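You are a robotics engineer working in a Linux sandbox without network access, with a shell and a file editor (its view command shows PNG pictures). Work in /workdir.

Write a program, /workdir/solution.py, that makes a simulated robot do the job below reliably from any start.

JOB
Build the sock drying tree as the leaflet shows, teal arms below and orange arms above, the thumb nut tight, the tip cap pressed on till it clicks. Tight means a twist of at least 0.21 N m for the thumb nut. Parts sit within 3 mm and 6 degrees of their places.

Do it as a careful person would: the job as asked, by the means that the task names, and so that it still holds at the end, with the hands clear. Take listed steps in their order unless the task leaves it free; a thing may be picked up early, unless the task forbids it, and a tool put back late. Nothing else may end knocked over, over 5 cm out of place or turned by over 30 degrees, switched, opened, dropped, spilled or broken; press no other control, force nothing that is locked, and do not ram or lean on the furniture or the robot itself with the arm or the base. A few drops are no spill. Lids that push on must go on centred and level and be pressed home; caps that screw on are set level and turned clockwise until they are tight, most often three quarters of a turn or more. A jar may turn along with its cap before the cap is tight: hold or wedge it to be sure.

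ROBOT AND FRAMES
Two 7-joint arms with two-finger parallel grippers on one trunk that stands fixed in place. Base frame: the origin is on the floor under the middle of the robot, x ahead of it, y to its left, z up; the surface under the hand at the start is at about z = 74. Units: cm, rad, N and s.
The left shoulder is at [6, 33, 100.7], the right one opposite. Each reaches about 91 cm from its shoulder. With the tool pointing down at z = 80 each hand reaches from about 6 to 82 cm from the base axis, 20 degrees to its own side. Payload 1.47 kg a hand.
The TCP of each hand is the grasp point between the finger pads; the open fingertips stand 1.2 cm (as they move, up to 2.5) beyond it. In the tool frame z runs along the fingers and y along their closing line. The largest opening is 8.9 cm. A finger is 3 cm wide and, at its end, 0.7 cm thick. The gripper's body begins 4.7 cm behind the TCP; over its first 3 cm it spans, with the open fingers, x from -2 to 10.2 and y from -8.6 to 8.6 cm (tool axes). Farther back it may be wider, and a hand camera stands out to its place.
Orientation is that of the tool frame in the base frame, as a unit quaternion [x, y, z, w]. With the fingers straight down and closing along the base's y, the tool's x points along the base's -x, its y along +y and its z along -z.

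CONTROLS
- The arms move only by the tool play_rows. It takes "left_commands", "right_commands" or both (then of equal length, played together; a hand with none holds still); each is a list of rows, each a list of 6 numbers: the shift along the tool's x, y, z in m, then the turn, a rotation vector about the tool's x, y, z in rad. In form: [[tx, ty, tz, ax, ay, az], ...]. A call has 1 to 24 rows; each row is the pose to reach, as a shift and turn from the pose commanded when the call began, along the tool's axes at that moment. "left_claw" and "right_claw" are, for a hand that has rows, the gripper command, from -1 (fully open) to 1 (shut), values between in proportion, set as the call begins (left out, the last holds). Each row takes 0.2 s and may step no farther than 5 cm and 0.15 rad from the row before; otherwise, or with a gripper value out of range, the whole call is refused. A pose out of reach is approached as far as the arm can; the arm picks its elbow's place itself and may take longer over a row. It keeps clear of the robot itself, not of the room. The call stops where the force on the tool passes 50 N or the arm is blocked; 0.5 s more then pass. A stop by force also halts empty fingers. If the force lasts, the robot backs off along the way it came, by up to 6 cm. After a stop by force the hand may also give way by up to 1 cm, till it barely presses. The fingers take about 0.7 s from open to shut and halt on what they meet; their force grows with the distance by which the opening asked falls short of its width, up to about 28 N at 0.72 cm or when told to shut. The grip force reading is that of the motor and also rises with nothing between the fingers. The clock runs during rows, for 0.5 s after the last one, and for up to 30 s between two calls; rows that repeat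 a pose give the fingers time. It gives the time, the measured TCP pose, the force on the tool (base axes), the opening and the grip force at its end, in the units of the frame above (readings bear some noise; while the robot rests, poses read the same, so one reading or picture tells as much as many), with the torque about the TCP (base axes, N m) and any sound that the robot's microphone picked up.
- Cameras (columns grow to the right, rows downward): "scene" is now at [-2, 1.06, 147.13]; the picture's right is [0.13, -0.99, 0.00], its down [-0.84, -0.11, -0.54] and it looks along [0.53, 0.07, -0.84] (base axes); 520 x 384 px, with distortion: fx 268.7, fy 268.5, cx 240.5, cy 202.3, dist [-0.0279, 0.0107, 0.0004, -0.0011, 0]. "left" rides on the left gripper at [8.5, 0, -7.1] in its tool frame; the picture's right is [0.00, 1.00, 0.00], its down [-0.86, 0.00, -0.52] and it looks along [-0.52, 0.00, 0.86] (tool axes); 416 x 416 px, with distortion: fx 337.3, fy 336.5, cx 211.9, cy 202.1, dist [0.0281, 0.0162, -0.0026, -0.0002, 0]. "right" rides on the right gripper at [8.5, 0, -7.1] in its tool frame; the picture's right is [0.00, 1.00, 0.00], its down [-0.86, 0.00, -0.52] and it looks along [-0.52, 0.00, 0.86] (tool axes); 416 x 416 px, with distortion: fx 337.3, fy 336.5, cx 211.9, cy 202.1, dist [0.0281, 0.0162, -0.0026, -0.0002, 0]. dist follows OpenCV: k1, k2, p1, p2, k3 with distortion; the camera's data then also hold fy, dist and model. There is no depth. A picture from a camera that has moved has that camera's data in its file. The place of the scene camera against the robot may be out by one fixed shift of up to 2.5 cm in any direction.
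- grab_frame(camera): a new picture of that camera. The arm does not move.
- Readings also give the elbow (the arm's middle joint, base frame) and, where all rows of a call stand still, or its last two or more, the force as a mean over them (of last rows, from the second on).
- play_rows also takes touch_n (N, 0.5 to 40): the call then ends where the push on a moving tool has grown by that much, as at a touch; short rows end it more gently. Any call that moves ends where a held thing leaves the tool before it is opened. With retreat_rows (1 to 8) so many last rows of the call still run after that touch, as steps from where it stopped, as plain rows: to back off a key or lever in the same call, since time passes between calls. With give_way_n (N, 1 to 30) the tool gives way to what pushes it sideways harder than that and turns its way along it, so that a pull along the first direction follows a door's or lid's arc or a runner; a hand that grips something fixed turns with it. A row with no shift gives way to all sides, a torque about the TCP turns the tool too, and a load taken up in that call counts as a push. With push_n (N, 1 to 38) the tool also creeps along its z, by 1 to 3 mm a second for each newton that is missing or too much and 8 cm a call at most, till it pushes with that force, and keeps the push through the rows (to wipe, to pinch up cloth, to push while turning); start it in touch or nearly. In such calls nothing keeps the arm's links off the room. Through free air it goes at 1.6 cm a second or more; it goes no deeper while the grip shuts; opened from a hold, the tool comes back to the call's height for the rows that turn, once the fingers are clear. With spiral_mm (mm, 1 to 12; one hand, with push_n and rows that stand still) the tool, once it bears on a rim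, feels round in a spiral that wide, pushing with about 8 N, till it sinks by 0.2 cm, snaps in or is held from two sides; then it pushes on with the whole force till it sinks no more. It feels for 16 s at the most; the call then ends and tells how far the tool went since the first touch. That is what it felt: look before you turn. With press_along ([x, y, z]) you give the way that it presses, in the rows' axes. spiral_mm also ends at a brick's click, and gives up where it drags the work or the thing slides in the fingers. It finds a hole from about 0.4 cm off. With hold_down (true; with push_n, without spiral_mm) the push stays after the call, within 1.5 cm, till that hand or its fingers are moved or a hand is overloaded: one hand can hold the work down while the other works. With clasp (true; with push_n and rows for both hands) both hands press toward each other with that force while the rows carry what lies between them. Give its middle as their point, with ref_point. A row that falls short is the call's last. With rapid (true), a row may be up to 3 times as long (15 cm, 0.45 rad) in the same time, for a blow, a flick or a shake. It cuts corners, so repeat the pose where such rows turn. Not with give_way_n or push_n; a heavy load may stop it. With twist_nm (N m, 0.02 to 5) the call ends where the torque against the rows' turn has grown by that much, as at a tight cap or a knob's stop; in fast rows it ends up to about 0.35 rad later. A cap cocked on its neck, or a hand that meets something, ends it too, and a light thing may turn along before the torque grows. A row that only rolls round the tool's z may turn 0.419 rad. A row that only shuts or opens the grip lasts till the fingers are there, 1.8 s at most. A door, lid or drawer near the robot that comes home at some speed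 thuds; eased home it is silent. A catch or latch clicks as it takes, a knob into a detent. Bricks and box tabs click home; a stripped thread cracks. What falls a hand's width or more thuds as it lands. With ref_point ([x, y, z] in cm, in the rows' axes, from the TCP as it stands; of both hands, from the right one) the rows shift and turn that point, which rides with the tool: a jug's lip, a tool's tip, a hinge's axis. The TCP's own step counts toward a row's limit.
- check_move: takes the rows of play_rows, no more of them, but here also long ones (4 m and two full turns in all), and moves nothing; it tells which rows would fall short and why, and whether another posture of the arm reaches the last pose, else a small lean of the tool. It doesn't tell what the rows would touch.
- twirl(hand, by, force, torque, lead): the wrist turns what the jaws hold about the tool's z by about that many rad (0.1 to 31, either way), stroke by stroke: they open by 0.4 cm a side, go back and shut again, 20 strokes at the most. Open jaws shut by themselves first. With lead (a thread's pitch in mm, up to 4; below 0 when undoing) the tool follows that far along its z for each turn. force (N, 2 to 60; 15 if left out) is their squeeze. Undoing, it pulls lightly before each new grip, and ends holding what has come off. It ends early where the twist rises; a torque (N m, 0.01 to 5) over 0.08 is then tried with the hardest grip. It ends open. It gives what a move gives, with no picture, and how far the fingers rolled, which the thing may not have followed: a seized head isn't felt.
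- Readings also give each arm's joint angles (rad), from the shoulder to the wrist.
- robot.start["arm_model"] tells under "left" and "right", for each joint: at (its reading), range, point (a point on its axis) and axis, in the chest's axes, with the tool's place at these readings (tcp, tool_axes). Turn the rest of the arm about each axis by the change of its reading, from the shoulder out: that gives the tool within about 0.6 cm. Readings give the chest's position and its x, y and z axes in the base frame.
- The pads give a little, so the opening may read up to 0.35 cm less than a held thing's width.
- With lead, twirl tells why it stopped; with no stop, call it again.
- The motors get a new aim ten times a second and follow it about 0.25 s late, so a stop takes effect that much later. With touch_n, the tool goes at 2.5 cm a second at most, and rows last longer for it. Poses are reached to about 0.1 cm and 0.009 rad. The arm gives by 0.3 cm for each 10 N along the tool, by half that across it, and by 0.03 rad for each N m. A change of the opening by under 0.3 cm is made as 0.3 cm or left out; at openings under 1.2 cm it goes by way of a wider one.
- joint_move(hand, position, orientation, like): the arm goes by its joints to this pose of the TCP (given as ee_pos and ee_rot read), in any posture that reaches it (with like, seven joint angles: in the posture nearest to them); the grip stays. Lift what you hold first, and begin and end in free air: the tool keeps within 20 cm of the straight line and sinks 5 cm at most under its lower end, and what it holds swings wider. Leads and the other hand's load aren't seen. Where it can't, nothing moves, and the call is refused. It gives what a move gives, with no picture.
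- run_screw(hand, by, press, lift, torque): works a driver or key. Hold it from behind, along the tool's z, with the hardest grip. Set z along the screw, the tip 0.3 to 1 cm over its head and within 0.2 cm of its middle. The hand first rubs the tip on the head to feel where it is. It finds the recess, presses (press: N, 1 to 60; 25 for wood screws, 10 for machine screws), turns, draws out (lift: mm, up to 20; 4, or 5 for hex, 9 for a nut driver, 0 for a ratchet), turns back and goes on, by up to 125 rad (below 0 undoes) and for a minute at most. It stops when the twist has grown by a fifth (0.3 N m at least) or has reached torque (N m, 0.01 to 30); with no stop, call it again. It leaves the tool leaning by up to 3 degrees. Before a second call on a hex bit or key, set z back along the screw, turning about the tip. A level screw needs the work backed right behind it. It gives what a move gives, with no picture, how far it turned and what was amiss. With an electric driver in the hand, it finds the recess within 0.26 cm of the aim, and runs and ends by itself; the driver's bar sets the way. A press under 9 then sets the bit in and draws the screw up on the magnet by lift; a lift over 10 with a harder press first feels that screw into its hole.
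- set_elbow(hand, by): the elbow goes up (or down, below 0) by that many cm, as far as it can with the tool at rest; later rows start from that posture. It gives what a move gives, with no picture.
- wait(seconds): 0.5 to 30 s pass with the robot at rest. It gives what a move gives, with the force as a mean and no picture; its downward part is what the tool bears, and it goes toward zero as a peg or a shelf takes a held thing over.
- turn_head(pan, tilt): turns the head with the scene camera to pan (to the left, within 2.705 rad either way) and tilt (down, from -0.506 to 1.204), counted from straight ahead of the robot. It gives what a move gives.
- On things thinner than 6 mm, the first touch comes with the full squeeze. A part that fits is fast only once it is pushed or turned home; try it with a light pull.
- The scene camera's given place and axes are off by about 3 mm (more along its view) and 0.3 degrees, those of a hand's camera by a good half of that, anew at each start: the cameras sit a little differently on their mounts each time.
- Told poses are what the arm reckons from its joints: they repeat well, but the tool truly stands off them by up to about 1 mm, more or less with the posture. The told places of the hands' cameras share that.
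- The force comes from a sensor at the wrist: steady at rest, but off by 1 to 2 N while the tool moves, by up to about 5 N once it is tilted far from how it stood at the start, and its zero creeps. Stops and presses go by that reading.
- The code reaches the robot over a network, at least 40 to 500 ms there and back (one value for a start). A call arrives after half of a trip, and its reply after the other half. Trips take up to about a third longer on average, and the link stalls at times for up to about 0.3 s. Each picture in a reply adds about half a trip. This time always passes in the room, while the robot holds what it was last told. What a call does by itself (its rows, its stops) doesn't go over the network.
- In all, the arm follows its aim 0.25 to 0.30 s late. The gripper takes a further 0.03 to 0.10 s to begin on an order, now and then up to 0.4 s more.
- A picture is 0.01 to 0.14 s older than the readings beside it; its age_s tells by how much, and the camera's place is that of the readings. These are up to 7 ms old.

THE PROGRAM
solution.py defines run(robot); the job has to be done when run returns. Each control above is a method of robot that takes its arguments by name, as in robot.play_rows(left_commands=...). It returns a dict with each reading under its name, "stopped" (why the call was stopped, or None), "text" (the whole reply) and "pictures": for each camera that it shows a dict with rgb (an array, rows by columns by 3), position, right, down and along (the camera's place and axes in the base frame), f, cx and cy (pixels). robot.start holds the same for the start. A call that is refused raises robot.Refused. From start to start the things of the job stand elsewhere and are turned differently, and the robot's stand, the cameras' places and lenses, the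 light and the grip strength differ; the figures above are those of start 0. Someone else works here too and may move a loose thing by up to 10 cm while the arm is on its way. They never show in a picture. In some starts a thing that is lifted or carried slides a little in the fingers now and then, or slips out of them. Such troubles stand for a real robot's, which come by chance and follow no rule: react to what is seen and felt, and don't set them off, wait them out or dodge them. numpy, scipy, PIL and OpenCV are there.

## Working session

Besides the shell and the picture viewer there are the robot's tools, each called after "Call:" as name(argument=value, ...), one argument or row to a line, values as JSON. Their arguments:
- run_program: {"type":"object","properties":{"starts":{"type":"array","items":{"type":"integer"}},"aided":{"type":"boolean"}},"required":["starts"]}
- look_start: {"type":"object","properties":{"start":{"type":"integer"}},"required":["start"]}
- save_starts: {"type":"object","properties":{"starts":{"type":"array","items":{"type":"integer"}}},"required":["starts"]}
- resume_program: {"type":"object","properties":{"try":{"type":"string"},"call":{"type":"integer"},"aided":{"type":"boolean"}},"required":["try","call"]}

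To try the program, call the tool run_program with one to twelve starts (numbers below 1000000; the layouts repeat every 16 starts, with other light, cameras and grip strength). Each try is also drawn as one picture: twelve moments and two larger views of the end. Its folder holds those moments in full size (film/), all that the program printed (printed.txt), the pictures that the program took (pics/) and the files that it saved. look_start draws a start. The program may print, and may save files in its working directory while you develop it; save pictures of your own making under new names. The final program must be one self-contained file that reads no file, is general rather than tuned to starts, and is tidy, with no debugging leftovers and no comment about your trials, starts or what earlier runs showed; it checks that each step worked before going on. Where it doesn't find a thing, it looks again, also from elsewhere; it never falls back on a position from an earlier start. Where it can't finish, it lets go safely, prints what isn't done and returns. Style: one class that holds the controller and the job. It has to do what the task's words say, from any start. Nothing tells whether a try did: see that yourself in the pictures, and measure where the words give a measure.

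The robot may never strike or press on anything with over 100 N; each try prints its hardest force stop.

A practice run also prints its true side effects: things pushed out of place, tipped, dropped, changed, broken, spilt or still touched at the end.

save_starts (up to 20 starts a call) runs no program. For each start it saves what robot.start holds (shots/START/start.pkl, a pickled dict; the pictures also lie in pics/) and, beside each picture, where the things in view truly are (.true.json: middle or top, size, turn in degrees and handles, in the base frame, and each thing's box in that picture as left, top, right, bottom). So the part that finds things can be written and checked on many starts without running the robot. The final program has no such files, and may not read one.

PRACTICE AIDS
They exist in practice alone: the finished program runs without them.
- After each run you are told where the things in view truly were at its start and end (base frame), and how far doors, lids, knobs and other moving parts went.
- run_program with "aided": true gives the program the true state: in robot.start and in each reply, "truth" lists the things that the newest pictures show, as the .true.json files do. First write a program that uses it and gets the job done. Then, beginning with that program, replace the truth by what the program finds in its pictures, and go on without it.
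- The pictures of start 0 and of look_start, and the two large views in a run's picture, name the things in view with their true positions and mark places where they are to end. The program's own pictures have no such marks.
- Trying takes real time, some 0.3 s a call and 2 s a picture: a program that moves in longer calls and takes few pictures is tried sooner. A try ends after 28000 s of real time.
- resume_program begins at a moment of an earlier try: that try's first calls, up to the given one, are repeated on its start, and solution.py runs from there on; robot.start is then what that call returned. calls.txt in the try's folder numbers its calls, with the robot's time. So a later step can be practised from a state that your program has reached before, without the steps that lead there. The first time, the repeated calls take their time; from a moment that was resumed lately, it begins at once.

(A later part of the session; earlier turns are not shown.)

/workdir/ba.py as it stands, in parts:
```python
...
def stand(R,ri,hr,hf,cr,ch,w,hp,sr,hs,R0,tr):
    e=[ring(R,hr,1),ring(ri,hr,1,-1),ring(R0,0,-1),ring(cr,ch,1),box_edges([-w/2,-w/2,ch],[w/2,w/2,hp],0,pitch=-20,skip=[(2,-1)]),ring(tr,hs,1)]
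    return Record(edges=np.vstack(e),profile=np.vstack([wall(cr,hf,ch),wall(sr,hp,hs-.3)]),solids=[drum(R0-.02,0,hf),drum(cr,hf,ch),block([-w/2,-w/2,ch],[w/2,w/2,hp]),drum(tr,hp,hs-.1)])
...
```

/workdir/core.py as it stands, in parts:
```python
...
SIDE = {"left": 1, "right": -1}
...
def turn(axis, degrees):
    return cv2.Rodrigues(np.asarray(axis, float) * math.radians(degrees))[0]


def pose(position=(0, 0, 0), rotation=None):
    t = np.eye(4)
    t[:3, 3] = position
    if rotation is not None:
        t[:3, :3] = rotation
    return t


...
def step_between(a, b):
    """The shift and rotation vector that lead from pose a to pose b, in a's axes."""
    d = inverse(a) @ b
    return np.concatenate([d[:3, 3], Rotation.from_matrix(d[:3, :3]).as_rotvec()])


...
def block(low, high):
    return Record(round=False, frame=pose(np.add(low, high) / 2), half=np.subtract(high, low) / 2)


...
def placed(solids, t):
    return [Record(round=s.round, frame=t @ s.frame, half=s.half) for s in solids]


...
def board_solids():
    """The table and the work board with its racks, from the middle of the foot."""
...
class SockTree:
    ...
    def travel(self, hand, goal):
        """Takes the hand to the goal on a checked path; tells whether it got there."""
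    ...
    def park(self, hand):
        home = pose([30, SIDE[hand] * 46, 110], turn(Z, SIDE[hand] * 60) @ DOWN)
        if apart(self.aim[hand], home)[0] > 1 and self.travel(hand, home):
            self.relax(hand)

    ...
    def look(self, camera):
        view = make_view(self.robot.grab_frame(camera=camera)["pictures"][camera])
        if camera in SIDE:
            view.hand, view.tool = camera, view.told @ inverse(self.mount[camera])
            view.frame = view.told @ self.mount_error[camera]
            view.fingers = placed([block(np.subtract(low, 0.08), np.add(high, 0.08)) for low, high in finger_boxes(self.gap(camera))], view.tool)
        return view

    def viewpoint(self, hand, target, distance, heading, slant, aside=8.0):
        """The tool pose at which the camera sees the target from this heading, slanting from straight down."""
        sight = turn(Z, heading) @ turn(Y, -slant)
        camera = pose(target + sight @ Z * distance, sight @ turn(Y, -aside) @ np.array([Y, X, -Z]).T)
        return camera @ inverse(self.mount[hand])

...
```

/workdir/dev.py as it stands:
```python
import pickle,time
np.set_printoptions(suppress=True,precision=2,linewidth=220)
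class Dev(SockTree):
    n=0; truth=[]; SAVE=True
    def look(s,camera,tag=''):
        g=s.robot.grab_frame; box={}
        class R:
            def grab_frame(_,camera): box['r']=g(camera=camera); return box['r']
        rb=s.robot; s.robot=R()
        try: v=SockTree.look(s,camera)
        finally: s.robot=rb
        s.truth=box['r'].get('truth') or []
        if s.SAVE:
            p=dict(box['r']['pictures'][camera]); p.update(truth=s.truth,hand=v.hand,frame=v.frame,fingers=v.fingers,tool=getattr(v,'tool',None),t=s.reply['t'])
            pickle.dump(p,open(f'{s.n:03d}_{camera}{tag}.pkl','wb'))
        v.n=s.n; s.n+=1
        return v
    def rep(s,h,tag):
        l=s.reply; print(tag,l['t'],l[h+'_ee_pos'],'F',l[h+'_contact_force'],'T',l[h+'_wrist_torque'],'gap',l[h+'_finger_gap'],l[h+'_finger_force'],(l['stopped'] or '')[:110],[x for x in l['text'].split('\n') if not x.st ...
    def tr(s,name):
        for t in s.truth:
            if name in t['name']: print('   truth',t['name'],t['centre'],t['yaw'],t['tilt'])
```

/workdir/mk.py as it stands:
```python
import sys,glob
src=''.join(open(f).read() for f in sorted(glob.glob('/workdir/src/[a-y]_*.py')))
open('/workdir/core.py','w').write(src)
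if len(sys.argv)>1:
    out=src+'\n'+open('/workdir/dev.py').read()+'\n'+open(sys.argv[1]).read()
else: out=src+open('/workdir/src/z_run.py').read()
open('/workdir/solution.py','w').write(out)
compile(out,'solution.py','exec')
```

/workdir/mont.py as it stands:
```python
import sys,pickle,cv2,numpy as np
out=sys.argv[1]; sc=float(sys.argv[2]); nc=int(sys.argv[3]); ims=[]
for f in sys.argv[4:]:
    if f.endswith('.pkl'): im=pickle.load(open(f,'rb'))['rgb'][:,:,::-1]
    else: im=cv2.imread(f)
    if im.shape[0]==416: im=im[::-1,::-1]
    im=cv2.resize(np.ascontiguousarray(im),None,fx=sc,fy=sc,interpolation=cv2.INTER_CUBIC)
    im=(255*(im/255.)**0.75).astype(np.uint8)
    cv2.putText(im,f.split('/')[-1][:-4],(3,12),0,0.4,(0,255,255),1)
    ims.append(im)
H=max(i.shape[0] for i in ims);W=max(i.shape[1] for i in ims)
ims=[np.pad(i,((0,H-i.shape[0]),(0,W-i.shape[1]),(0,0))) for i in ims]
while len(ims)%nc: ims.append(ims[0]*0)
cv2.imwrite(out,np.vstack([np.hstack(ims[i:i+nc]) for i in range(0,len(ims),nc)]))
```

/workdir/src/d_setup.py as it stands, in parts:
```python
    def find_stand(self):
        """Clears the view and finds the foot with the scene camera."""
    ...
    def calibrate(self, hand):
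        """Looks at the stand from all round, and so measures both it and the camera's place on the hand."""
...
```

Call:
run_program(
  starts=[0],
  aided=true,
)

```text
start 0: the program ran to its end; ended at 129 s after 54 calls; force stops 0; side effects: none; picture: runs/008_start0/film.png
truly, at the start (base frame, cm): long spacer middle [50.8, 15.0, 78.9], turned -136.0 degrees; teal hub middle [53.6, 40.8, 76.0], turned 71.0 degrees; teal clip arm middle [31.3, 30.1, 77.3], turned -108.0 degrees; teal clip arm middle [36.8, 28.3, 77.5], turned 90.0 degrees; teal clip arm middle [43.7, 43.5, 76.6], turned 117.0 degrees; teal clip arm middle [45.8, 28.3, 77.5], turned 90.0 degrees; lock disc middle [54.3, 27.7, 76.3], turned -90.0 degrees; short spacer middle [57.1, 2.9, 77.7], turned -9.0 degrees; orange hub middle [57.5, -37.7, 75.5], turned 155.0 degrees; orange clip arm middle [32.3, -20.3, 77.5], turned -90.0 degrees; orange clip arm middle [36.5, -16.7, 77.4], turned -75.0 degrees; orange clip arm middle [38.8, -32.5, 76.9], turned -148.0 degrees; orange clip arm middle [43.0, -23.4, 77.2], turned -113.0 degrees; lock disc middle [54.3, -21.3, 76.3], turned -90.0 degrees; thumb nut middle [32.1, 17.7, 75.9], turned 95.0 degrees; yellow tip cap middle [32.2, 8.2, 76.2], turned 22.0 degrees
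truly, at the end (base frame, cm): long spacer middle [50.8, 15.0, 78.9], turned -136.0 degrees; teal hub middle [53.6, 40.8, 76.0], turned 71.0 degrees; teal clip arm middle [31.3, 30.1, 77.3], turned -108.0 degrees; teal clip arm middle [36.8, 28.3, 77.5], turned 90.0 degrees; teal clip arm middle [43.7, 43.5, 76.6], turned 117.0 degrees; teal clip arm middle [45.8, 28.3, 77.5], turned 90.0 degrees; lock disc middle [54.3, 27.7, 76.3], turned -90.0 degrees; short spacer middle [57.1, 2.9, 77.7], turned -9.0 degrees; orange hub middle [57.5, -37.7, 75.5], turned 155.0 degrees; orange clip arm middle [32.3, -20.3, 77.5], turned -90.0 degrees; orange clip arm middle [36.5, -16.7, 77.4], turned -75.0 degrees; orange clip arm middle [38.8, -32.5, 76.9], turned -148.0 degrees; orange clip arm middle [43.0, -23.4, 77.2], turned -113.0 degrees; lock disc middle [54.3, -21.3, 76.3], turned -90.0 degrees; thumb nut middle [32.1, 17.7, 75.9], turned 95.0 degrees; yellow tip cap middle [32.2, 8.2, 76.2], turned 22.0 degrees
foot [46.   4.  75.2]
left [44.69  3.28 75.14] [0.31 0.12 0.46] [ 0.22  0.12  0.08  0.08  0.   -0.02] 0.911348872755063 2617 [ 0.85 -0.38 -0.25  2.24  0.03  0.83 -0.29]
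True [ 1.24 -0.47 -0.6   2.22 -0.18  1.43 -2.4 ] [ 0.79 -0.39 -0.24  2.23 -0.02  1.4  -2.56] 44.7
True [ 0.94 -0.86 -0.79  2.29 -0.52  1.65 -2.76] None 47.5
True [ 0.37  0.14 -0.53  1.7   0.06  1.44  2.97] None 65.2
True [ 0.2   0.22  0.15  1.58  0.01  1.46 -2.79] [ 0.71  0.23 -0.43  1.58  0.13  1.47 -2.88] 78.1
park 83.6 [30.0, 45.97, 109.96] F [0.1, -0.2, 0.0] T [0.04, 0.02, 0.0] gap 8.88 0.1  []
[ 0.46 -0.89 -0.54  2.23 -0.41  1.71 -2.06]
right [44.77  3.26 75.23] [0.11 0.07 0.18] [-0.1   0.02 -0.09 -0.01  0.06  0.05] 0.9250655676283253 2669 [ 0.44 -0.26  0.26  2.14  0.19  0.81 -0.27]
True [ 0.67 -0.25 -0.02  2.11  0.07  1.38 -2.51] [ 0.84 -0.26 -0.17  2.11  0.03  1.38 -2.47] 117.5
True [ 0.54 -0.59 -0.41  2.33 -0.2   1.49 -2.91] [ 0.61 -0.61 -0.46  2.33 -0.23  1.5  -2.87] 120.6
False [ 0.54 -0.59 -0.41  2.33 -0.2   1.49 -2.91] [ 0.61 -0.61 -0.46  2.33 -0.23  1.5  -2.87] 120.6
True [ 0.68  0.33 -0.29  1.44  0.14  1.5  -2.77] [ 0.73  0.33 -0.36  1.44  0.16  1.51 -2.78] 124.5
park 129.0 [29.99, -46.0, 109.95] F [0.2, 0.2, 0.0] T [-0.03, 0.01, -0.01] gap 8.88 0.1  []
[ 0.28 -0.81 -0.46  2.23 -0.33  1.66 -2.18]
```

```bash
cd /workdir && ls runs/008_start0/*.pkl | tr '\n' ' '; python3 mont.py v/a.png 0.9 4 runs/008_start0/00[0-8]*.pkl runs/008_start0/009*.pkl runs/008_start0/01[07]*.pkl
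```

```text
runs/008_start0/000_scene.pkl runs/008_start0/001_left.pkl runs/008_start0/002_left.pkl runs/008_start0/003_left.pkl runs/008_start0/004_left.pkl runs/008_start0/005_left.pkl runs/008_start0/006_left.pkl runs/008_start0/007_left_survey.pkl runs/008_start0/008_left_survey.pkl runs/008_start0/009_left_survey.pkl runs/008_start0/010_left_survey.pkl runs/008_start0/011_right.pkl runs/008_start0/012_right.pkl runs/008_start0/013_right.pkl runs/008_start0/014_right.pkl runs/008_start0/015_right.pkl runs/008_start0/016_right.pkl runs/008_start0/017_right_survey.pkl runs/008_start0/018_right_survey.pkl runs/008_start0/019_right_survey.pkl 
```

View /workdir/v/a.png

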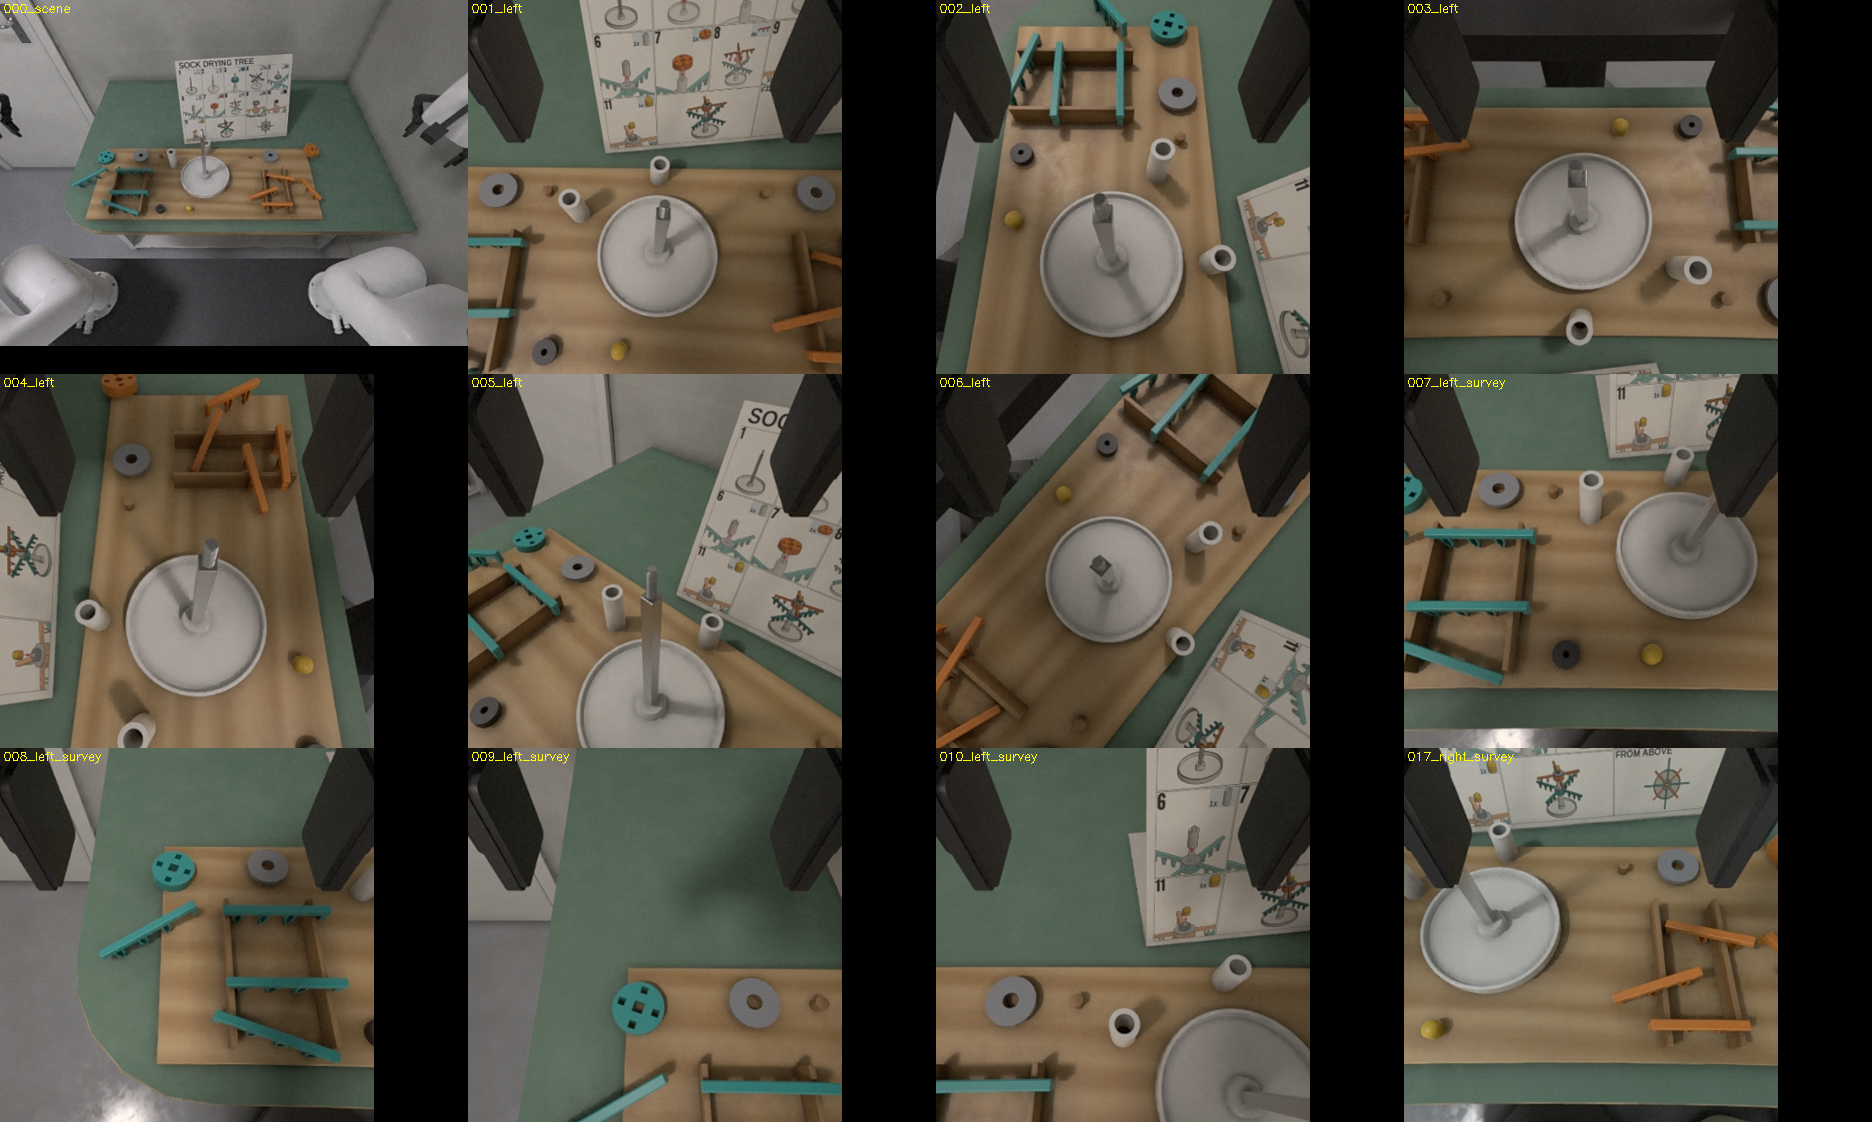

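```bash
cd /workdir && cat >> src/d_setup.py <<'E'

    def view_of(self, hand, target, distance, heading, slant):
        """A picture of the target from about this heading, or None if the hand can't get there."""
        for nearer, swing in itertools.product((1, 0.85, 1.25), (0, 25, -25, 50, -50, 90, -90, 135, -135, 180)):
            if self.travel(hand, self.viewpoint(hand, target, distance * nearer, heading + swing, slant)):
                return self.look(hand)
        return None
E
cat > e1.py <<'E'
def run(robot):
    s=Dev(robot)
    foot=s.find_stand(); s.stand=pose(foot)
    lean=pose(foot+[19,0,-1.2],turn(Y,31))
    s.fixed=placed(board_solids(),s.stand)+placed([block([0,-35,0],[10,35,32])],lean)
    for hand in SIDE:
        r=s.calibrate(hand); print(hand,r.pose[:3,3],step_between(np.eye(4),r.pose)[3:]*57.3,step_between(np.eye(4),r.mount)*[1,1,1,57,57,57],round(r.match,2),r.count)
        for x,y,h in ((9,14,180),(7,35,180),(-3,33,135),(-7,27,60)):
            s.view_of(hand,s.stand[:3,3]+[x,y*SIDE[hand],0],37,h*SIDE[hand],14)
        s.park(hand)
    pickle.dump(dict(stand=s.stand,err=s.mount_error,mount=s.mount),open('cal.pk','wb'))
E
python3 mk.py e1.py
```

```text
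(no output)
```

Call:
run_program(
  starts=[16,17,18,19,20,21,22,23],
  aided=true,
)

```text
start 16: the program ran to its end; ended at 103 s after 51 calls; force stops 0; side effects: none; picture: runs/009_start16/film.png
truly, at the start (base frame, cm): long spacer middle [50.8, 15.0, 78.9], turned -136.0 degrees; teal hub middle [53.6, 40.8, 76.0], turned 71.0 degrees; teal clip arm middle [31.3, 30.1, 77.3], turned -108.0 degrees; teal clip arm middle [36.8, 28.3, 77.5], turned 90.0 degrees; teal clip arm middle [43.7, 43.5, 76.6], turned 117.0 degrees; teal clip arm middle [45.8, 28.3, 77.5], turned 90.0 degrees; lock disc middle [54.3, 27.7, 76.3], turned -90.0 degrees; short spacer middle [57.1, 2.9, 77.7], turned -9.0 degrees; orange hub middle [57.5, -37.7, 75.5], turned 155.0 degrees; orange clip arm middle [32.3, -20.3, 77.5], turned -90.0 degrees; orange clip arm middle [36.5, -16.7, 77.4], turned -75.0 degrees; orange clip arm middle [38.8, -32.5, 76.9], turned -148.0 degrees; orange clip arm middle [43.0, -23.4, 77.2], turned -113.0 degrees; lock disc middle [54.3, -21.3, 76.3], turned -90.0 degrees; thumb nut middle [32.1, 17.7, 75.9], turned 95.0 degrees; yellow tip cap middle [32.2, 8.2, 76.2], turned 22.0 degrees
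truly, at the end (base frame, cm): long spacer middle [50.8, 15.0, 78.9], turned -136.0 degrees; teal hub middle [53.6, 40.8, 76.0], turned 71.0 degrees; teal clip arm middle [31.3, 30.1, 77.3], turned -108.0 degrees; teal clip arm middle [36.8, 28.3, 77.5], turned 90.0 degrees; teal clip arm middle [43.7, 43.5, 76.6], turned 117.0 degrees; teal clip arm middle [45.8, 28.3, 77.5], turned 90.0 degrees; lock disc middle [54.3, 27.7, 76.3], turned -90.0 degrees; short spacer middle [57.1, 2.9, 77.7], turned -9.0 degrees; orange hub middle [57.5, -37.7, 75.5], turned 155.0 degrees; orange clip arm middle [32.3, -20.3, 77.5], turned -90.0 degrees; orange clip arm middle [36.5, -16.7, 77.4], turned -75.0 degrees; orange clip arm middle [38.8, -32.5, 76.9], turned -148.0 degrees; orange clip arm middle [43.0, -23.4, 77.2], turned -113.0 degrees; lock disc middle [54.3, -21.3, 76.3], turned -90.0 degrees; thumb nut middle [32.1, 17.7, 75.9], turned 95.0 degrees; yellow tip cap middle [32.2, 8.2, 76.2], turned 22.0 degrees
left [44.83  3.2  75.24] [-0.08 -0.11  1.69] [ 0.02  0.1   0.41 -0.    0.19 -0.18] 0.86 2681
right [44.8   3.25 75.27] [0.06 0.01 0.41] [-0.01 -0.02 -0.14 -0.18  0.21 -0.06] 0.93 2665

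start 17: the program ran to its end; ended at 109 s after 50 calls; force stops 0; side effects: none; picture: runs/009_start17/film.png
truly, at the start (base frame, cm): long spacer middle [57.7, 17.5, 75.4], turned 91.0 degrees; teal hub middle [53.4, 49.2, 75.5], turned 172.0 degrees; teal clip arm middle [27.3, 33.3, 77.5], turned 90.0 degrees; teal clip arm middle [31.8, 33.3, 77.5], turned 90.0 degrees; teal clip arm middle [36.3, 33.3, 77.5], turned 90.0 degrees; teal clip arm middle [44.4, 37.6, 76.9], turned 91.0 degrees; lock disc middle [49.3, 32.7, 76.3], turned -90.0 degrees; short spacer middle [46.0, -5.6, 77.7], turned 6.0 degrees; orange hub middle [30.7, -25.8, 76.0], turned -24.0 degrees; orange clip arm middle [27.3, -15.4, 77.5], turned -90.0 degrees; orange clip arm middle [38.5, -16.1, 76.9], turned -26.0 degrees; orange clip arm middle [48.8, -34.4, 75.7], turned 59.0 degrees; orange clip arm middle [48.3, -24.4, 76.9], turned 137.0 degrees; lock disc middle [49.3, -16.3, 76.3], turned -90.0 degrees; thumb nut middle [30.9, -6.3, 75.9], turned 50.0 degrees; yellow tip cap middle [40.0, -8.3, 76.2], turned 135.0 degrees
truly, at the end (base frame, cm): long spacer middle [57.7, 17.5, 75.4], turned 91.0 degrees; teal hub middle [53.4, 49.2, 75.5], turned 172.0 degrees; teal clip arm middle [27.3, 33.3, 77.5], turned 90.0 degrees; teal clip arm middle [31.8, 33.3, 77.5], turned 90.0 degrees; teal clip arm middle [36.3, 33.3, 77.5], turned 90.0 degrees; teal clip arm middle [44.4, 37.6, 76.9], turned 91.0 degrees; lock disc middle [49.3, 32.7, 76.3], turned -90.0 degrees; short spacer middle [46.0, -5.6, 77.7], turned 6.0 degrees; orange hub middle [30.7, -25.8, 76.0], turned -24.0 degrees; orange clip arm middle [27.3, -15.4, 77.5], turned -90.0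 degrees; orange clip arm middle [38.5, -16.1, 76.9], turned -26.0 degrees; orange clip arm middle [48.8, -34.4, 75.7], turned 59.0 degrees; orange clip arm middle [48.3, -24.4, 76.9], turned 137.0 degrees; lock disc middle [49.3, -16.3, 76.3], turned -90.0 degrees; thumb nut middle [30.9, -6.3, 75.9], turned 50.0 degrees; yellow tip cap middle [40.0, -8.3, 76.2], turned 135.0 degrees
left [39.89  8.08 75.29] [-0.1  -0.05  0.2 ] [-0.06  0.06  0.33 -0.21  0.15 -0.15] 0.83 2614
right [39.85  8.24 75.31] [ 0.07 -0.04 -0.61] [ 0.22  0.06  0.25 -0.07 -0.02 -0.04] 0.89 2658

start 18: the program ran to its end; ended at 92 s after 49 calls; force stops 0; side effects: none; picture: runs/009_start18/film.png
truly, at the start (base frame, cm): long spacer middle [56.6, 21.6, 78.9], turned 131.0 degrees; teal hub middle [55.2, 46.3, 76.0], turned 123.0 degrees; teal clip arm middle [37.3, 33.3, 77.5], turned 90.0 degrees; teal clip arm middle [41.8, 33.3, 77.5], turned 90.0 degrees; teal clip arm middle [46.3, 33.3, 77.5], turned 90.0 degrees; teal clip arm middle [42.5, 45.6, 76.9], turned -139.0 degrees; lock disc middle [59.3, 32.7, 76.3], turned -90.0 degrees; short spacer middle [60.7, -4.8, 77.7], turned -117.0 degrees; orange hub middle [51.3, -27.2, 76.0], turned 87.0 degrees; orange clip arm middle [37.3, -15.3, 77.5], turned -90.0 degrees; orange clip arm middle [49.3, -14.0, 77.4], turned -94.0 degrees; orange clip arm middle [61.5, -34.0, 75.7], turned -6.0 degrees; orange clip arm middle [35.2, -24.3, 76.8], turned 161.0 degrees; lock disc middle [59.3, -16.3, 76.3], turned -90.0 degrees; thumb nut middle [37.9, 4.8, 75.9], turned -145.0 degrees; yellow tip cap middle [48.6, -6.7, 76.2], turned -168.0 degrees
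truly, at the end (base frame, cm): long spacer middle [56.6, 21.6, 78.9], turned 131.0 degrees; teal hub middle [55.2, 46.3, 76.0], turned 123.0 degrees; teal clip arm middle [37.3, 33.3, 77.5], turned 90.0 degrees; teal clip arm middle [41.8, 33.3, 77.5], turned 90.0 degrees; teal clip arm middle [46.3, 33.3, 77.5], turned 90.0 degrees; teal clip arm middle [42.5, 45.6, 76.9], turned -139.0 degrees; lock disc middle [59.3, 32.7, 76.3], turned -90.0 degrees; short spacer middle [60.7, -4.8, 77.7], turned -117.0 degrees; orange hub middle [51.3, -27.2, 76.0], turned 87.0 degrees; orange clip arm middle [37.3, -15.3, 77.5], turned -90.0 degrees; orange clip arm middle [49.3, -14.0, 77.4], turned -94.0 degrees; orange clip arm middle [61.5, -34.0, 75.7], turned -6.0 degrees; orange clip arm middle [35.2, -24.3, 76.8], turned 161.0 degrees; lock disc middle [59.3, -16.3, 76.3], turned -90.0 degrees; thumb nut middle [37.9, 4.8, 75.9], turned -145.0 degrees; yellow tip cap middle [48.6, -6.7, 76.2], turned -168.0 degrees
left [49.75  8.28 75.22] [0.12 0.01 0.08] [ 0.01  0.16 -0.31 -0.15  0.13 -0.18] 0.87 2644
right [49.78  8.26 75.31] [0.06 0.03 0.69] [ 0.24  0.08 -0.02  0.1   0.16 -0.07] 0.87 2235

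start 19: the program ran to its end; ended at 96 s after 52 calls; force stops 0; side effects: none; picture: runs/009_start19/film.png
truly, at the start (base frame, cm): long spacer middle [61.1, 5.4, 77.7], turned -167.0 degrees; teal hub middle [35.3, 45.1, 76.0], turned 27.0 degrees; teal clip arm middle [32.3, 33.3, 77.5], turned 90.0 degrees; teal clip arm middle [36.8, 33.3, 77.5], turned 90.0 degrees; teal clip arm middle [51.5, 48.0, 76.6], turned 107.0 degrees; teal clip arm middle [45.8, 33.3, 77.5], turned 90.0 degrees; lock disc middle [54.3, 32.7, 76.3], turned -90.0 degrees; short spacer middle [51.8, -7.3, 77.7], turned 126.0 degrees; orange hub middle [54.0, -29.1, 76.0], turned -111.0 degrees; orange clip arm middle [35.0, -26.2, 76.9], turned 41.0 degrees; orange clip arm middle [34.1, -18.6, 76.9], turned -177.0 degrees; orange clip arm middle [47.1, -22.3, 76.9], turned 0.0 degrees; orange clip arm middle [45.8, -15.3, 77.5], turned -90.0 degrees; lock disc middle [54.3, -16.3, 76.3], turned -90.0 degrees; thumb nut middle [42.8, -3.3, 75.9], turned 171.0 degrees; yellow tip cap middle [30.9, 13.0, 76.2], turned 49.0 degrees
truly, at the end (base frame, cm): long spacer middle [61.1, 5.4, 77.7], turned -167.0 degrees; teal hub middle [35.3, 45.1, 76.0], turned 27.0 degrees; teal clip arm middle [32.3, 33.3, 77.5], turned 90.0 degrees; teal clip arm middle [36.8, 33.3, 77.5], turned 90.0 degrees; teal clip arm middle [51.5, 48.0, 76.6], turned 107.0 degrees; teal clip arm middle [45.8, 33.3, 77.5], turned 90.0 degrees; lock disc middle [54.3, 32.7, 76.3], turned -90.0 degrees; short spacer middle [51.8, -7.3, 77.7], turned 126.0 degrees; orange hub middle [54.0, -29.1, 76.0], turned -111.0 degrees; orange clip arm middle [35.0, -26.2, 76.9], turned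 41.0 degrees; orange clip arm middle [34.1, -18.6, 76.9], turned -177.0 degrees; orange clip arm middle [47.1, -22.3, 76.9], turned 0.0 degrees; orange clip arm middle [45.8, -15.3, 77.5], turned -90.0 degrees; lock disc middle [54.3, -16.3, 76.3], turned -90.0 degrees; thumb nut middle [42.8, -3.3, 75.9], turned 171.0 degrees; yellow tip cap middle [30.9, 13.0, 76.2], turned 49.0 degrees
left [44.92  8.21 75.37] [ 0.05 -0.09 -0.7 ] [-0.02 -0.06  0.19 -0.1   0.03  0.17] 0.92 2596
right [44.75  8.29 75.3 ] [ 0.14  0.06 -0.1 ] [ 0.05 -0.09  0.15  0.11 -0.08  0.13] 0.87 2668

start 20: the program ran to its end; ended at 100 s after 53 calls; force stops 0; side effects: none; picture: runs/009_start20/film.png
truly, at the start (base frame, cm): long spacer middle [66.2, -7.1, 77.7], turned -31.0 degrees; teal hub middle [47.1, 37.5, 75.9], turned -82.0 degrees; teal clip arm middle [37.3, 23.3, 77.5], turned 90.0 degrees; teal clip arm middle [41.8, 23.3, 77.5], turned 90.0 degrees; teal clip arm middle [46.3, 23.3, 77.5], turned 90.0 degrees; teal clip arm middle [50.8, 23.3, 77.5], turned 90.0 degrees; lock disc middle [59.3, 22.7, 76.3], turned -90.0 degrees; short spacer middle [66.9, 0.4, 76.5], turned -127.0 degrees; orange hub middle [55.8, -36.2, 76.0], turned -149.0 degrees; orange clip arm middle [37.3, -25.3, 77.5], turned -90.0 degrees; orange clip arm middle [41.8, -25.3, 77.5], turned -90.0 degrees; orange clip arm middle [46.3, -25.3, 77.5], turned -90.0 degrees; orange clip arm middle [50.8, -25.3, 77.5], turned -90.0 degrees; lock disc middle [59.3, -26.3, 76.3], turned -90.0 degrees; thumb nut middle [35.2, -3.5, 75.9], turned -6.0 degrees; yellow tip cap middle [35.0, 5.0, 76.2], turned 171.0 degrees
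truly, at the end (base frame, cm): long spacer middle [66.2, -7.1, 77.7], turned -31.0 degrees; teal hub middle [47.1, 37.5, 75.9], turned -82.0 degrees; teal clip arm middle [37.3, 23.3, 77.5], turned 90.0 degrees; teal clip arm middle [41.8, 23.3, 77.5], turned 90.0 degrees; teal clip arm middle [46.3, 23.3, 77.5], turned 90.0 degrees; teal clip arm middle [50.8, 23.3, 77.5], turned 90.0 degrees; lock disc middle [59.3, 22.7, 76.3], turned -90.0 degrees; short spacer middle [66.9, 0.4, 76.5], turned -127.0 degrees; orange hub middle [55.8, -36.2, 76.0], turned -149.0 degrees; orange clip arm middle [37.3, -25.3, 77.5], turned -90.0 degrees; orange clip arm middle [41.8, -25.3, 77.5], turned -90.0 degrees; orange clip arm middle [46.3, -25.3, 77.5], turned -90.0 degrees; orange clip arm middle [50.8, -25.3, 77.5], turned -90.0 degrees; lock disc middle [59.3, -26.3, 76.3], turned -90.0 degrees; thumb nut middle [35.2, -3.5, 75.9], turned -6.0 degrees; yellow tip cap middle [35.0, 5.0, 76.2], turned 171.0 degrees
left [49.82 -1.79 75.22] [0.03 0.03 0.27] [-0.07  0.09  0.03 -0.09  0.02  0.02] 0.94 2635
right [49.8  -1.78 75.23] [-0.01  0.03  0.49] [ 0.02  0.09 -0.28  0.09 -0.02  0.17] 0.95 2664

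start 21: the program ran to its end; ended at 92 s after 50 calls; force stops 0; side effects: none; picture: runs/009_start21/film.png
truly, at the start (base frame, cm): long spacer middle [62.4, 14.0, 78.9], turned -177.0 degrees; teal hub middle [60.6, 36.2, 76.0], turned 23.0 degrees; teal clip arm middle [37.3, 23.3, 77.5], turned 90.0 degrees; teal clip arm middle [47.8, 39.0, 76.6], turned 72.0 degrees; teal clip arm middle [46.3, 23.3, 77.5], turned 90.0 degrees; teal clip arm middle [50.8, 23.3, 77.5], turned 90.0 degrees; lock disc middle [59.3, 22.7, 76.3], turned -90.0 degrees; short spacer middle [68.7, 4.9, 75.4], turned 96.0 degrees; orange hub middle [60.5, -43.5, 75.4], turned 175.0 degrees; orange clip arm middle [37.3, -25.3, 77.5], turned -90.0 degrees; orange clip arm middle [46.7, -36.2, 76.9], turned -87.0 degrees; orange clip arm middle [46.7, -21.2, 77.2], turned -74.0 degrees; orange clip arm middle [52.0, -31.2, 77.4], turned -75.0 degrees; lock disc middle [59.3, -26.3, 76.3], turned -90.0 degrees; thumb nut middle [35.5, 7.3, 75.9], turned 17.0 degrees; yellow tip cap middle [37.3, -6.6, 76.2], turned 69.0 degrees
truly, at the end (base frame, cm): long spacer middle [62.4, 14.0, 78.9], turned -177.0 degrees; teal hub middle [60.6, 36.2, 76.0], turned 23.0 degrees; teal clip arm middle [37.3, 23.3, 77.5], turned 90.0 degrees; teal clip arm middle [47.8, 39.0, 76.6], turned 72.0 degrees; teal clip arm middle [46.3, 23.3, 77.5], turned 90.0 degrees; teal clip arm middle [50.8, 23.3, 77.5], turned 90.0 degrees; lock disc middle [59.3, 22.7, 76.3], turned -90.0 degrees; short spacer middle [68.7, 4.9, 75.4], turned 96.0 degrees; orange hub middle [60.5, -43.5, 75.4], turned 175.0 degrees; orange clip arm middle [37.3, -25.3, 77.5], turned -90.0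 degrees; orange clip arm middle [46.7, -36.2, 76.9], turned -87.0 degrees; orange clip arm middle [46.7, -21.2, 77.2], turned -74.0 degrees; orange clip arm middle [52.0, -31.2, 77.4], turned -75.0 degrees; lock disc middle [59.3, -26.3, 76.3], turned -90.0 degrees; thumb nut middle [35.5, 7.3, 75.9], turned 17.0 degrees; yellow tip cap middle [37.3, -6.6, 76.2], turned 69.0 degrees
left [49.84 -1.84 75.18] [-0.05  0.01 -1.26] [ 0.02  0.08  0.05 -0.1   0.12 -0.01] 0.92 2174
right [49.93 -1.86 75.25] [ 0.   -0.08  0.41] [ 0.11  0.05 -0.07 -0.13  0.13 -0.04] 0.94 2667

start 22: the program ran to its end; ended at 108 s after 52 calls; force stops 0; side effects: none; picture: runs/009_start22/film.png
truly, at the start (base frame, cm): long spacer middle [53.4, 20.9, 78.9], turned 151.0 degrees; teal hub middle [49.6, 40.0, 76.0], turned -93.0 degrees; teal clip arm middle [26.7, 34.0, 77.6], turned -80.0 degrees; teal clip arm middle [37.6, 37.8, 76.9], turned -179.0 degrees; teal clip arm middle [36.3, 28.3, 77.5], turned 90.0 degrees; teal clip arm middle [40.8, 28.3, 77.5], turned 90.0 degrees; lock disc middle [49.3, 27.7, 76.3], turned -90.0 degrees; short spacer middle [58.2, 0.3, 75.4], turned 96.0 degrees; orange hub middle [54.9, -35.6, 75.7], turned -124.0 degrees; orange clip arm middle [27.3, -20.3, 77.5], turned -90.0 degrees; orange clip arm middle [31.8, -20.3, 77.5], turned -90.0 degrees; orange clip arm middle [27.6, -31.1, 76.9], turned -150.0 degrees; orange clip arm middle [44.6, -18.5, 76.9], turned -89.0 degrees; lock disc middle [49.3, -21.3, 76.3], turned -90.0 degrees; thumb nut middle [26.8, 8.4, 75.9], turned 153.0 degrees; yellow tip cap middle [21.5, 22.2, 75.0], turned -107.0 degrees
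truly, at the end (base frame, cm): long spacer middle [53.4, 20.9, 78.9], turned 151.0 degrees; teal hub middle [49.6, 40.0, 76.0], turned -93.0 degrees; teal clip arm middle [26.7, 34.0, 77.6], turned -80.0 degrees; teal clip arm middle [37.6, 37.8, 76.9], turned -179.0 degrees; teal clip arm middle [36.3, 28.3, 77.5], turned 90.0 degrees; teal clip arm middle [40.8, 28.3, 77.5], turned 90.0 degrees; lock disc middle [49.3, 27.7, 76.3], turned -90.0 degrees; short spacer middle [58.2, 0.3, 75.4], turned 96.0 degrees; orange hub middle [54.9, -35.6, 75.7], turned -124.0 degrees; orange clip arm middle [27.3, -20.3, 77.5], turned -90.0 degrees; orange clip arm middle [31.8, -20.3, 77.5], turned -90.0 degrees; orange clip arm middle [27.6, -31.1, 76.9], turned -150.0 degrees; orange clip arm middle [44.6, -18.5, 76.9], turned -89.0 degrees; lock disc middle [49.3, -21.3, 76.3], turned -90.0 degrees; thumb nut middle [26.8, 8.4, 75.9], turned 153.0 degrees; yellow tip cap middle [21.5, 22.2, 75.0], turned -107.0 degrees
left [39.91  3.17 75.29] [-0.03 -0.1   0.79] [ 0.01  0.08  0.13 -0.15 -0.05  0.01] 0.91 2672
right [39.95  3.25 75.2 ] [ 0.15 -0.12  0.11] [-0.14  0.19 -0.19 -0.19  0.01 -0.06] 0.89 2658

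start 23: the program ran to its end; ended at 90 s after 52 calls; force stops 0; side effects: none; picture: runs/009_start23/film.png
truly, at the start (base frame, cm): long spacer middle [60.6, 29.0, 77.7], turned -81.0 degrees; teal hub middle [50.5, 49.5, 75.5], turned 93.0 degrees; teal clip arm middle [62.1, 44.0, 75.1], turned 48.0 degrees; teal clip arm middle [36.8, 33.3, 77.5], turned 90.0 degrees; teal clip arm middle [41.3, 33.3, 77.5], turned 90.0 degrees; teal clip arm middle [45.8, 33.3, 77.5], turned 90.0 degrees; lock disc middle [54.3, 32.7, 76.3], turned -90.0 degrees; short spacer middle [58.2, 5.3, 77.7], turned -159.0 degrees; orange hub middle [61.1, -32.6, 74.8], turned -77.0 degrees; orange clip arm middle [36.7, -17.3, 77.5], turned 70.0 degrees; orange clip arm middle [44.4, -28.8, 76.9], turned 74.0 degrees; orange clip arm middle [60.9, -13.5, 75.7], turned -101.0 degrees; orange clip arm middle [57.4, -25.9, 76.9], turned 180.0 degrees; lock disc middle [54.3, -16.3, 76.3], turned -90.0 degrees; thumb nut middle [28.0, 34.0, 75.5], turned 132.0 degrees; yellow tip cap middle [30.3, 8.9, 76.2], turned -51.0 degrees
truly, at the end (base frame, cm): long spacer middle [60.6, 29.0, 77.7], turned -81.0 degrees; teal hub middle [50.5, 49.5, 75.5], turned 93.0 degrees; teal clip arm middle [62.1, 44.0, 75.1], turned 48.0 degrees; teal clip arm middle [36.8, 33.3, 77.5], turned 90.0 degrees; teal clip arm middle [41.3, 33.3, 77.5], turned 90.0 degrees; teal clip arm middle [45.8, 33.3, 77.5], turned 90.0 degrees; lock disc middle [54.3, 32.7, 76.3], turned -90.0 degrees; short spacer middle [58.2, 5.3, 77.7], turned -159.0 degrees; orange hub middle [61.1, -32.6, 74.8], turned -77.0 degrees; orange clip arm middle [36.7, -17.3, 77.5], turned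 70.0 degrees; orange clip arm middle [44.4, -28.8, 76.9], turned 74.0 degrees; orange clip arm middle [60.9, -13.5, 75.7], turned -101.0 degrees; orange clip arm middle [57.4, -25.9, 76.9], turned 180.0 degrees; lock disc middle [54.3, -16.3, 76.3], turned -90.0 degrees; thumb nut middle [28.0, 34.0, 75.5], turned 132.0 degrees; yellow tip cap middle [30.3, 8.9, 76.2], turned -51.0 degrees
left [44.79  8.22 75.27] [ 0.04 -0.    0.49] [ 0.13 -0.03  0.06 -0.04  0.31  0.05] 0.9 2646
right [44.8   8.3  75.19] [ 0.06 -0.01 -0.  ] [ 0.12 -0.01 -0.17 -0.12  0.   -0.17] 0.92 2668
```

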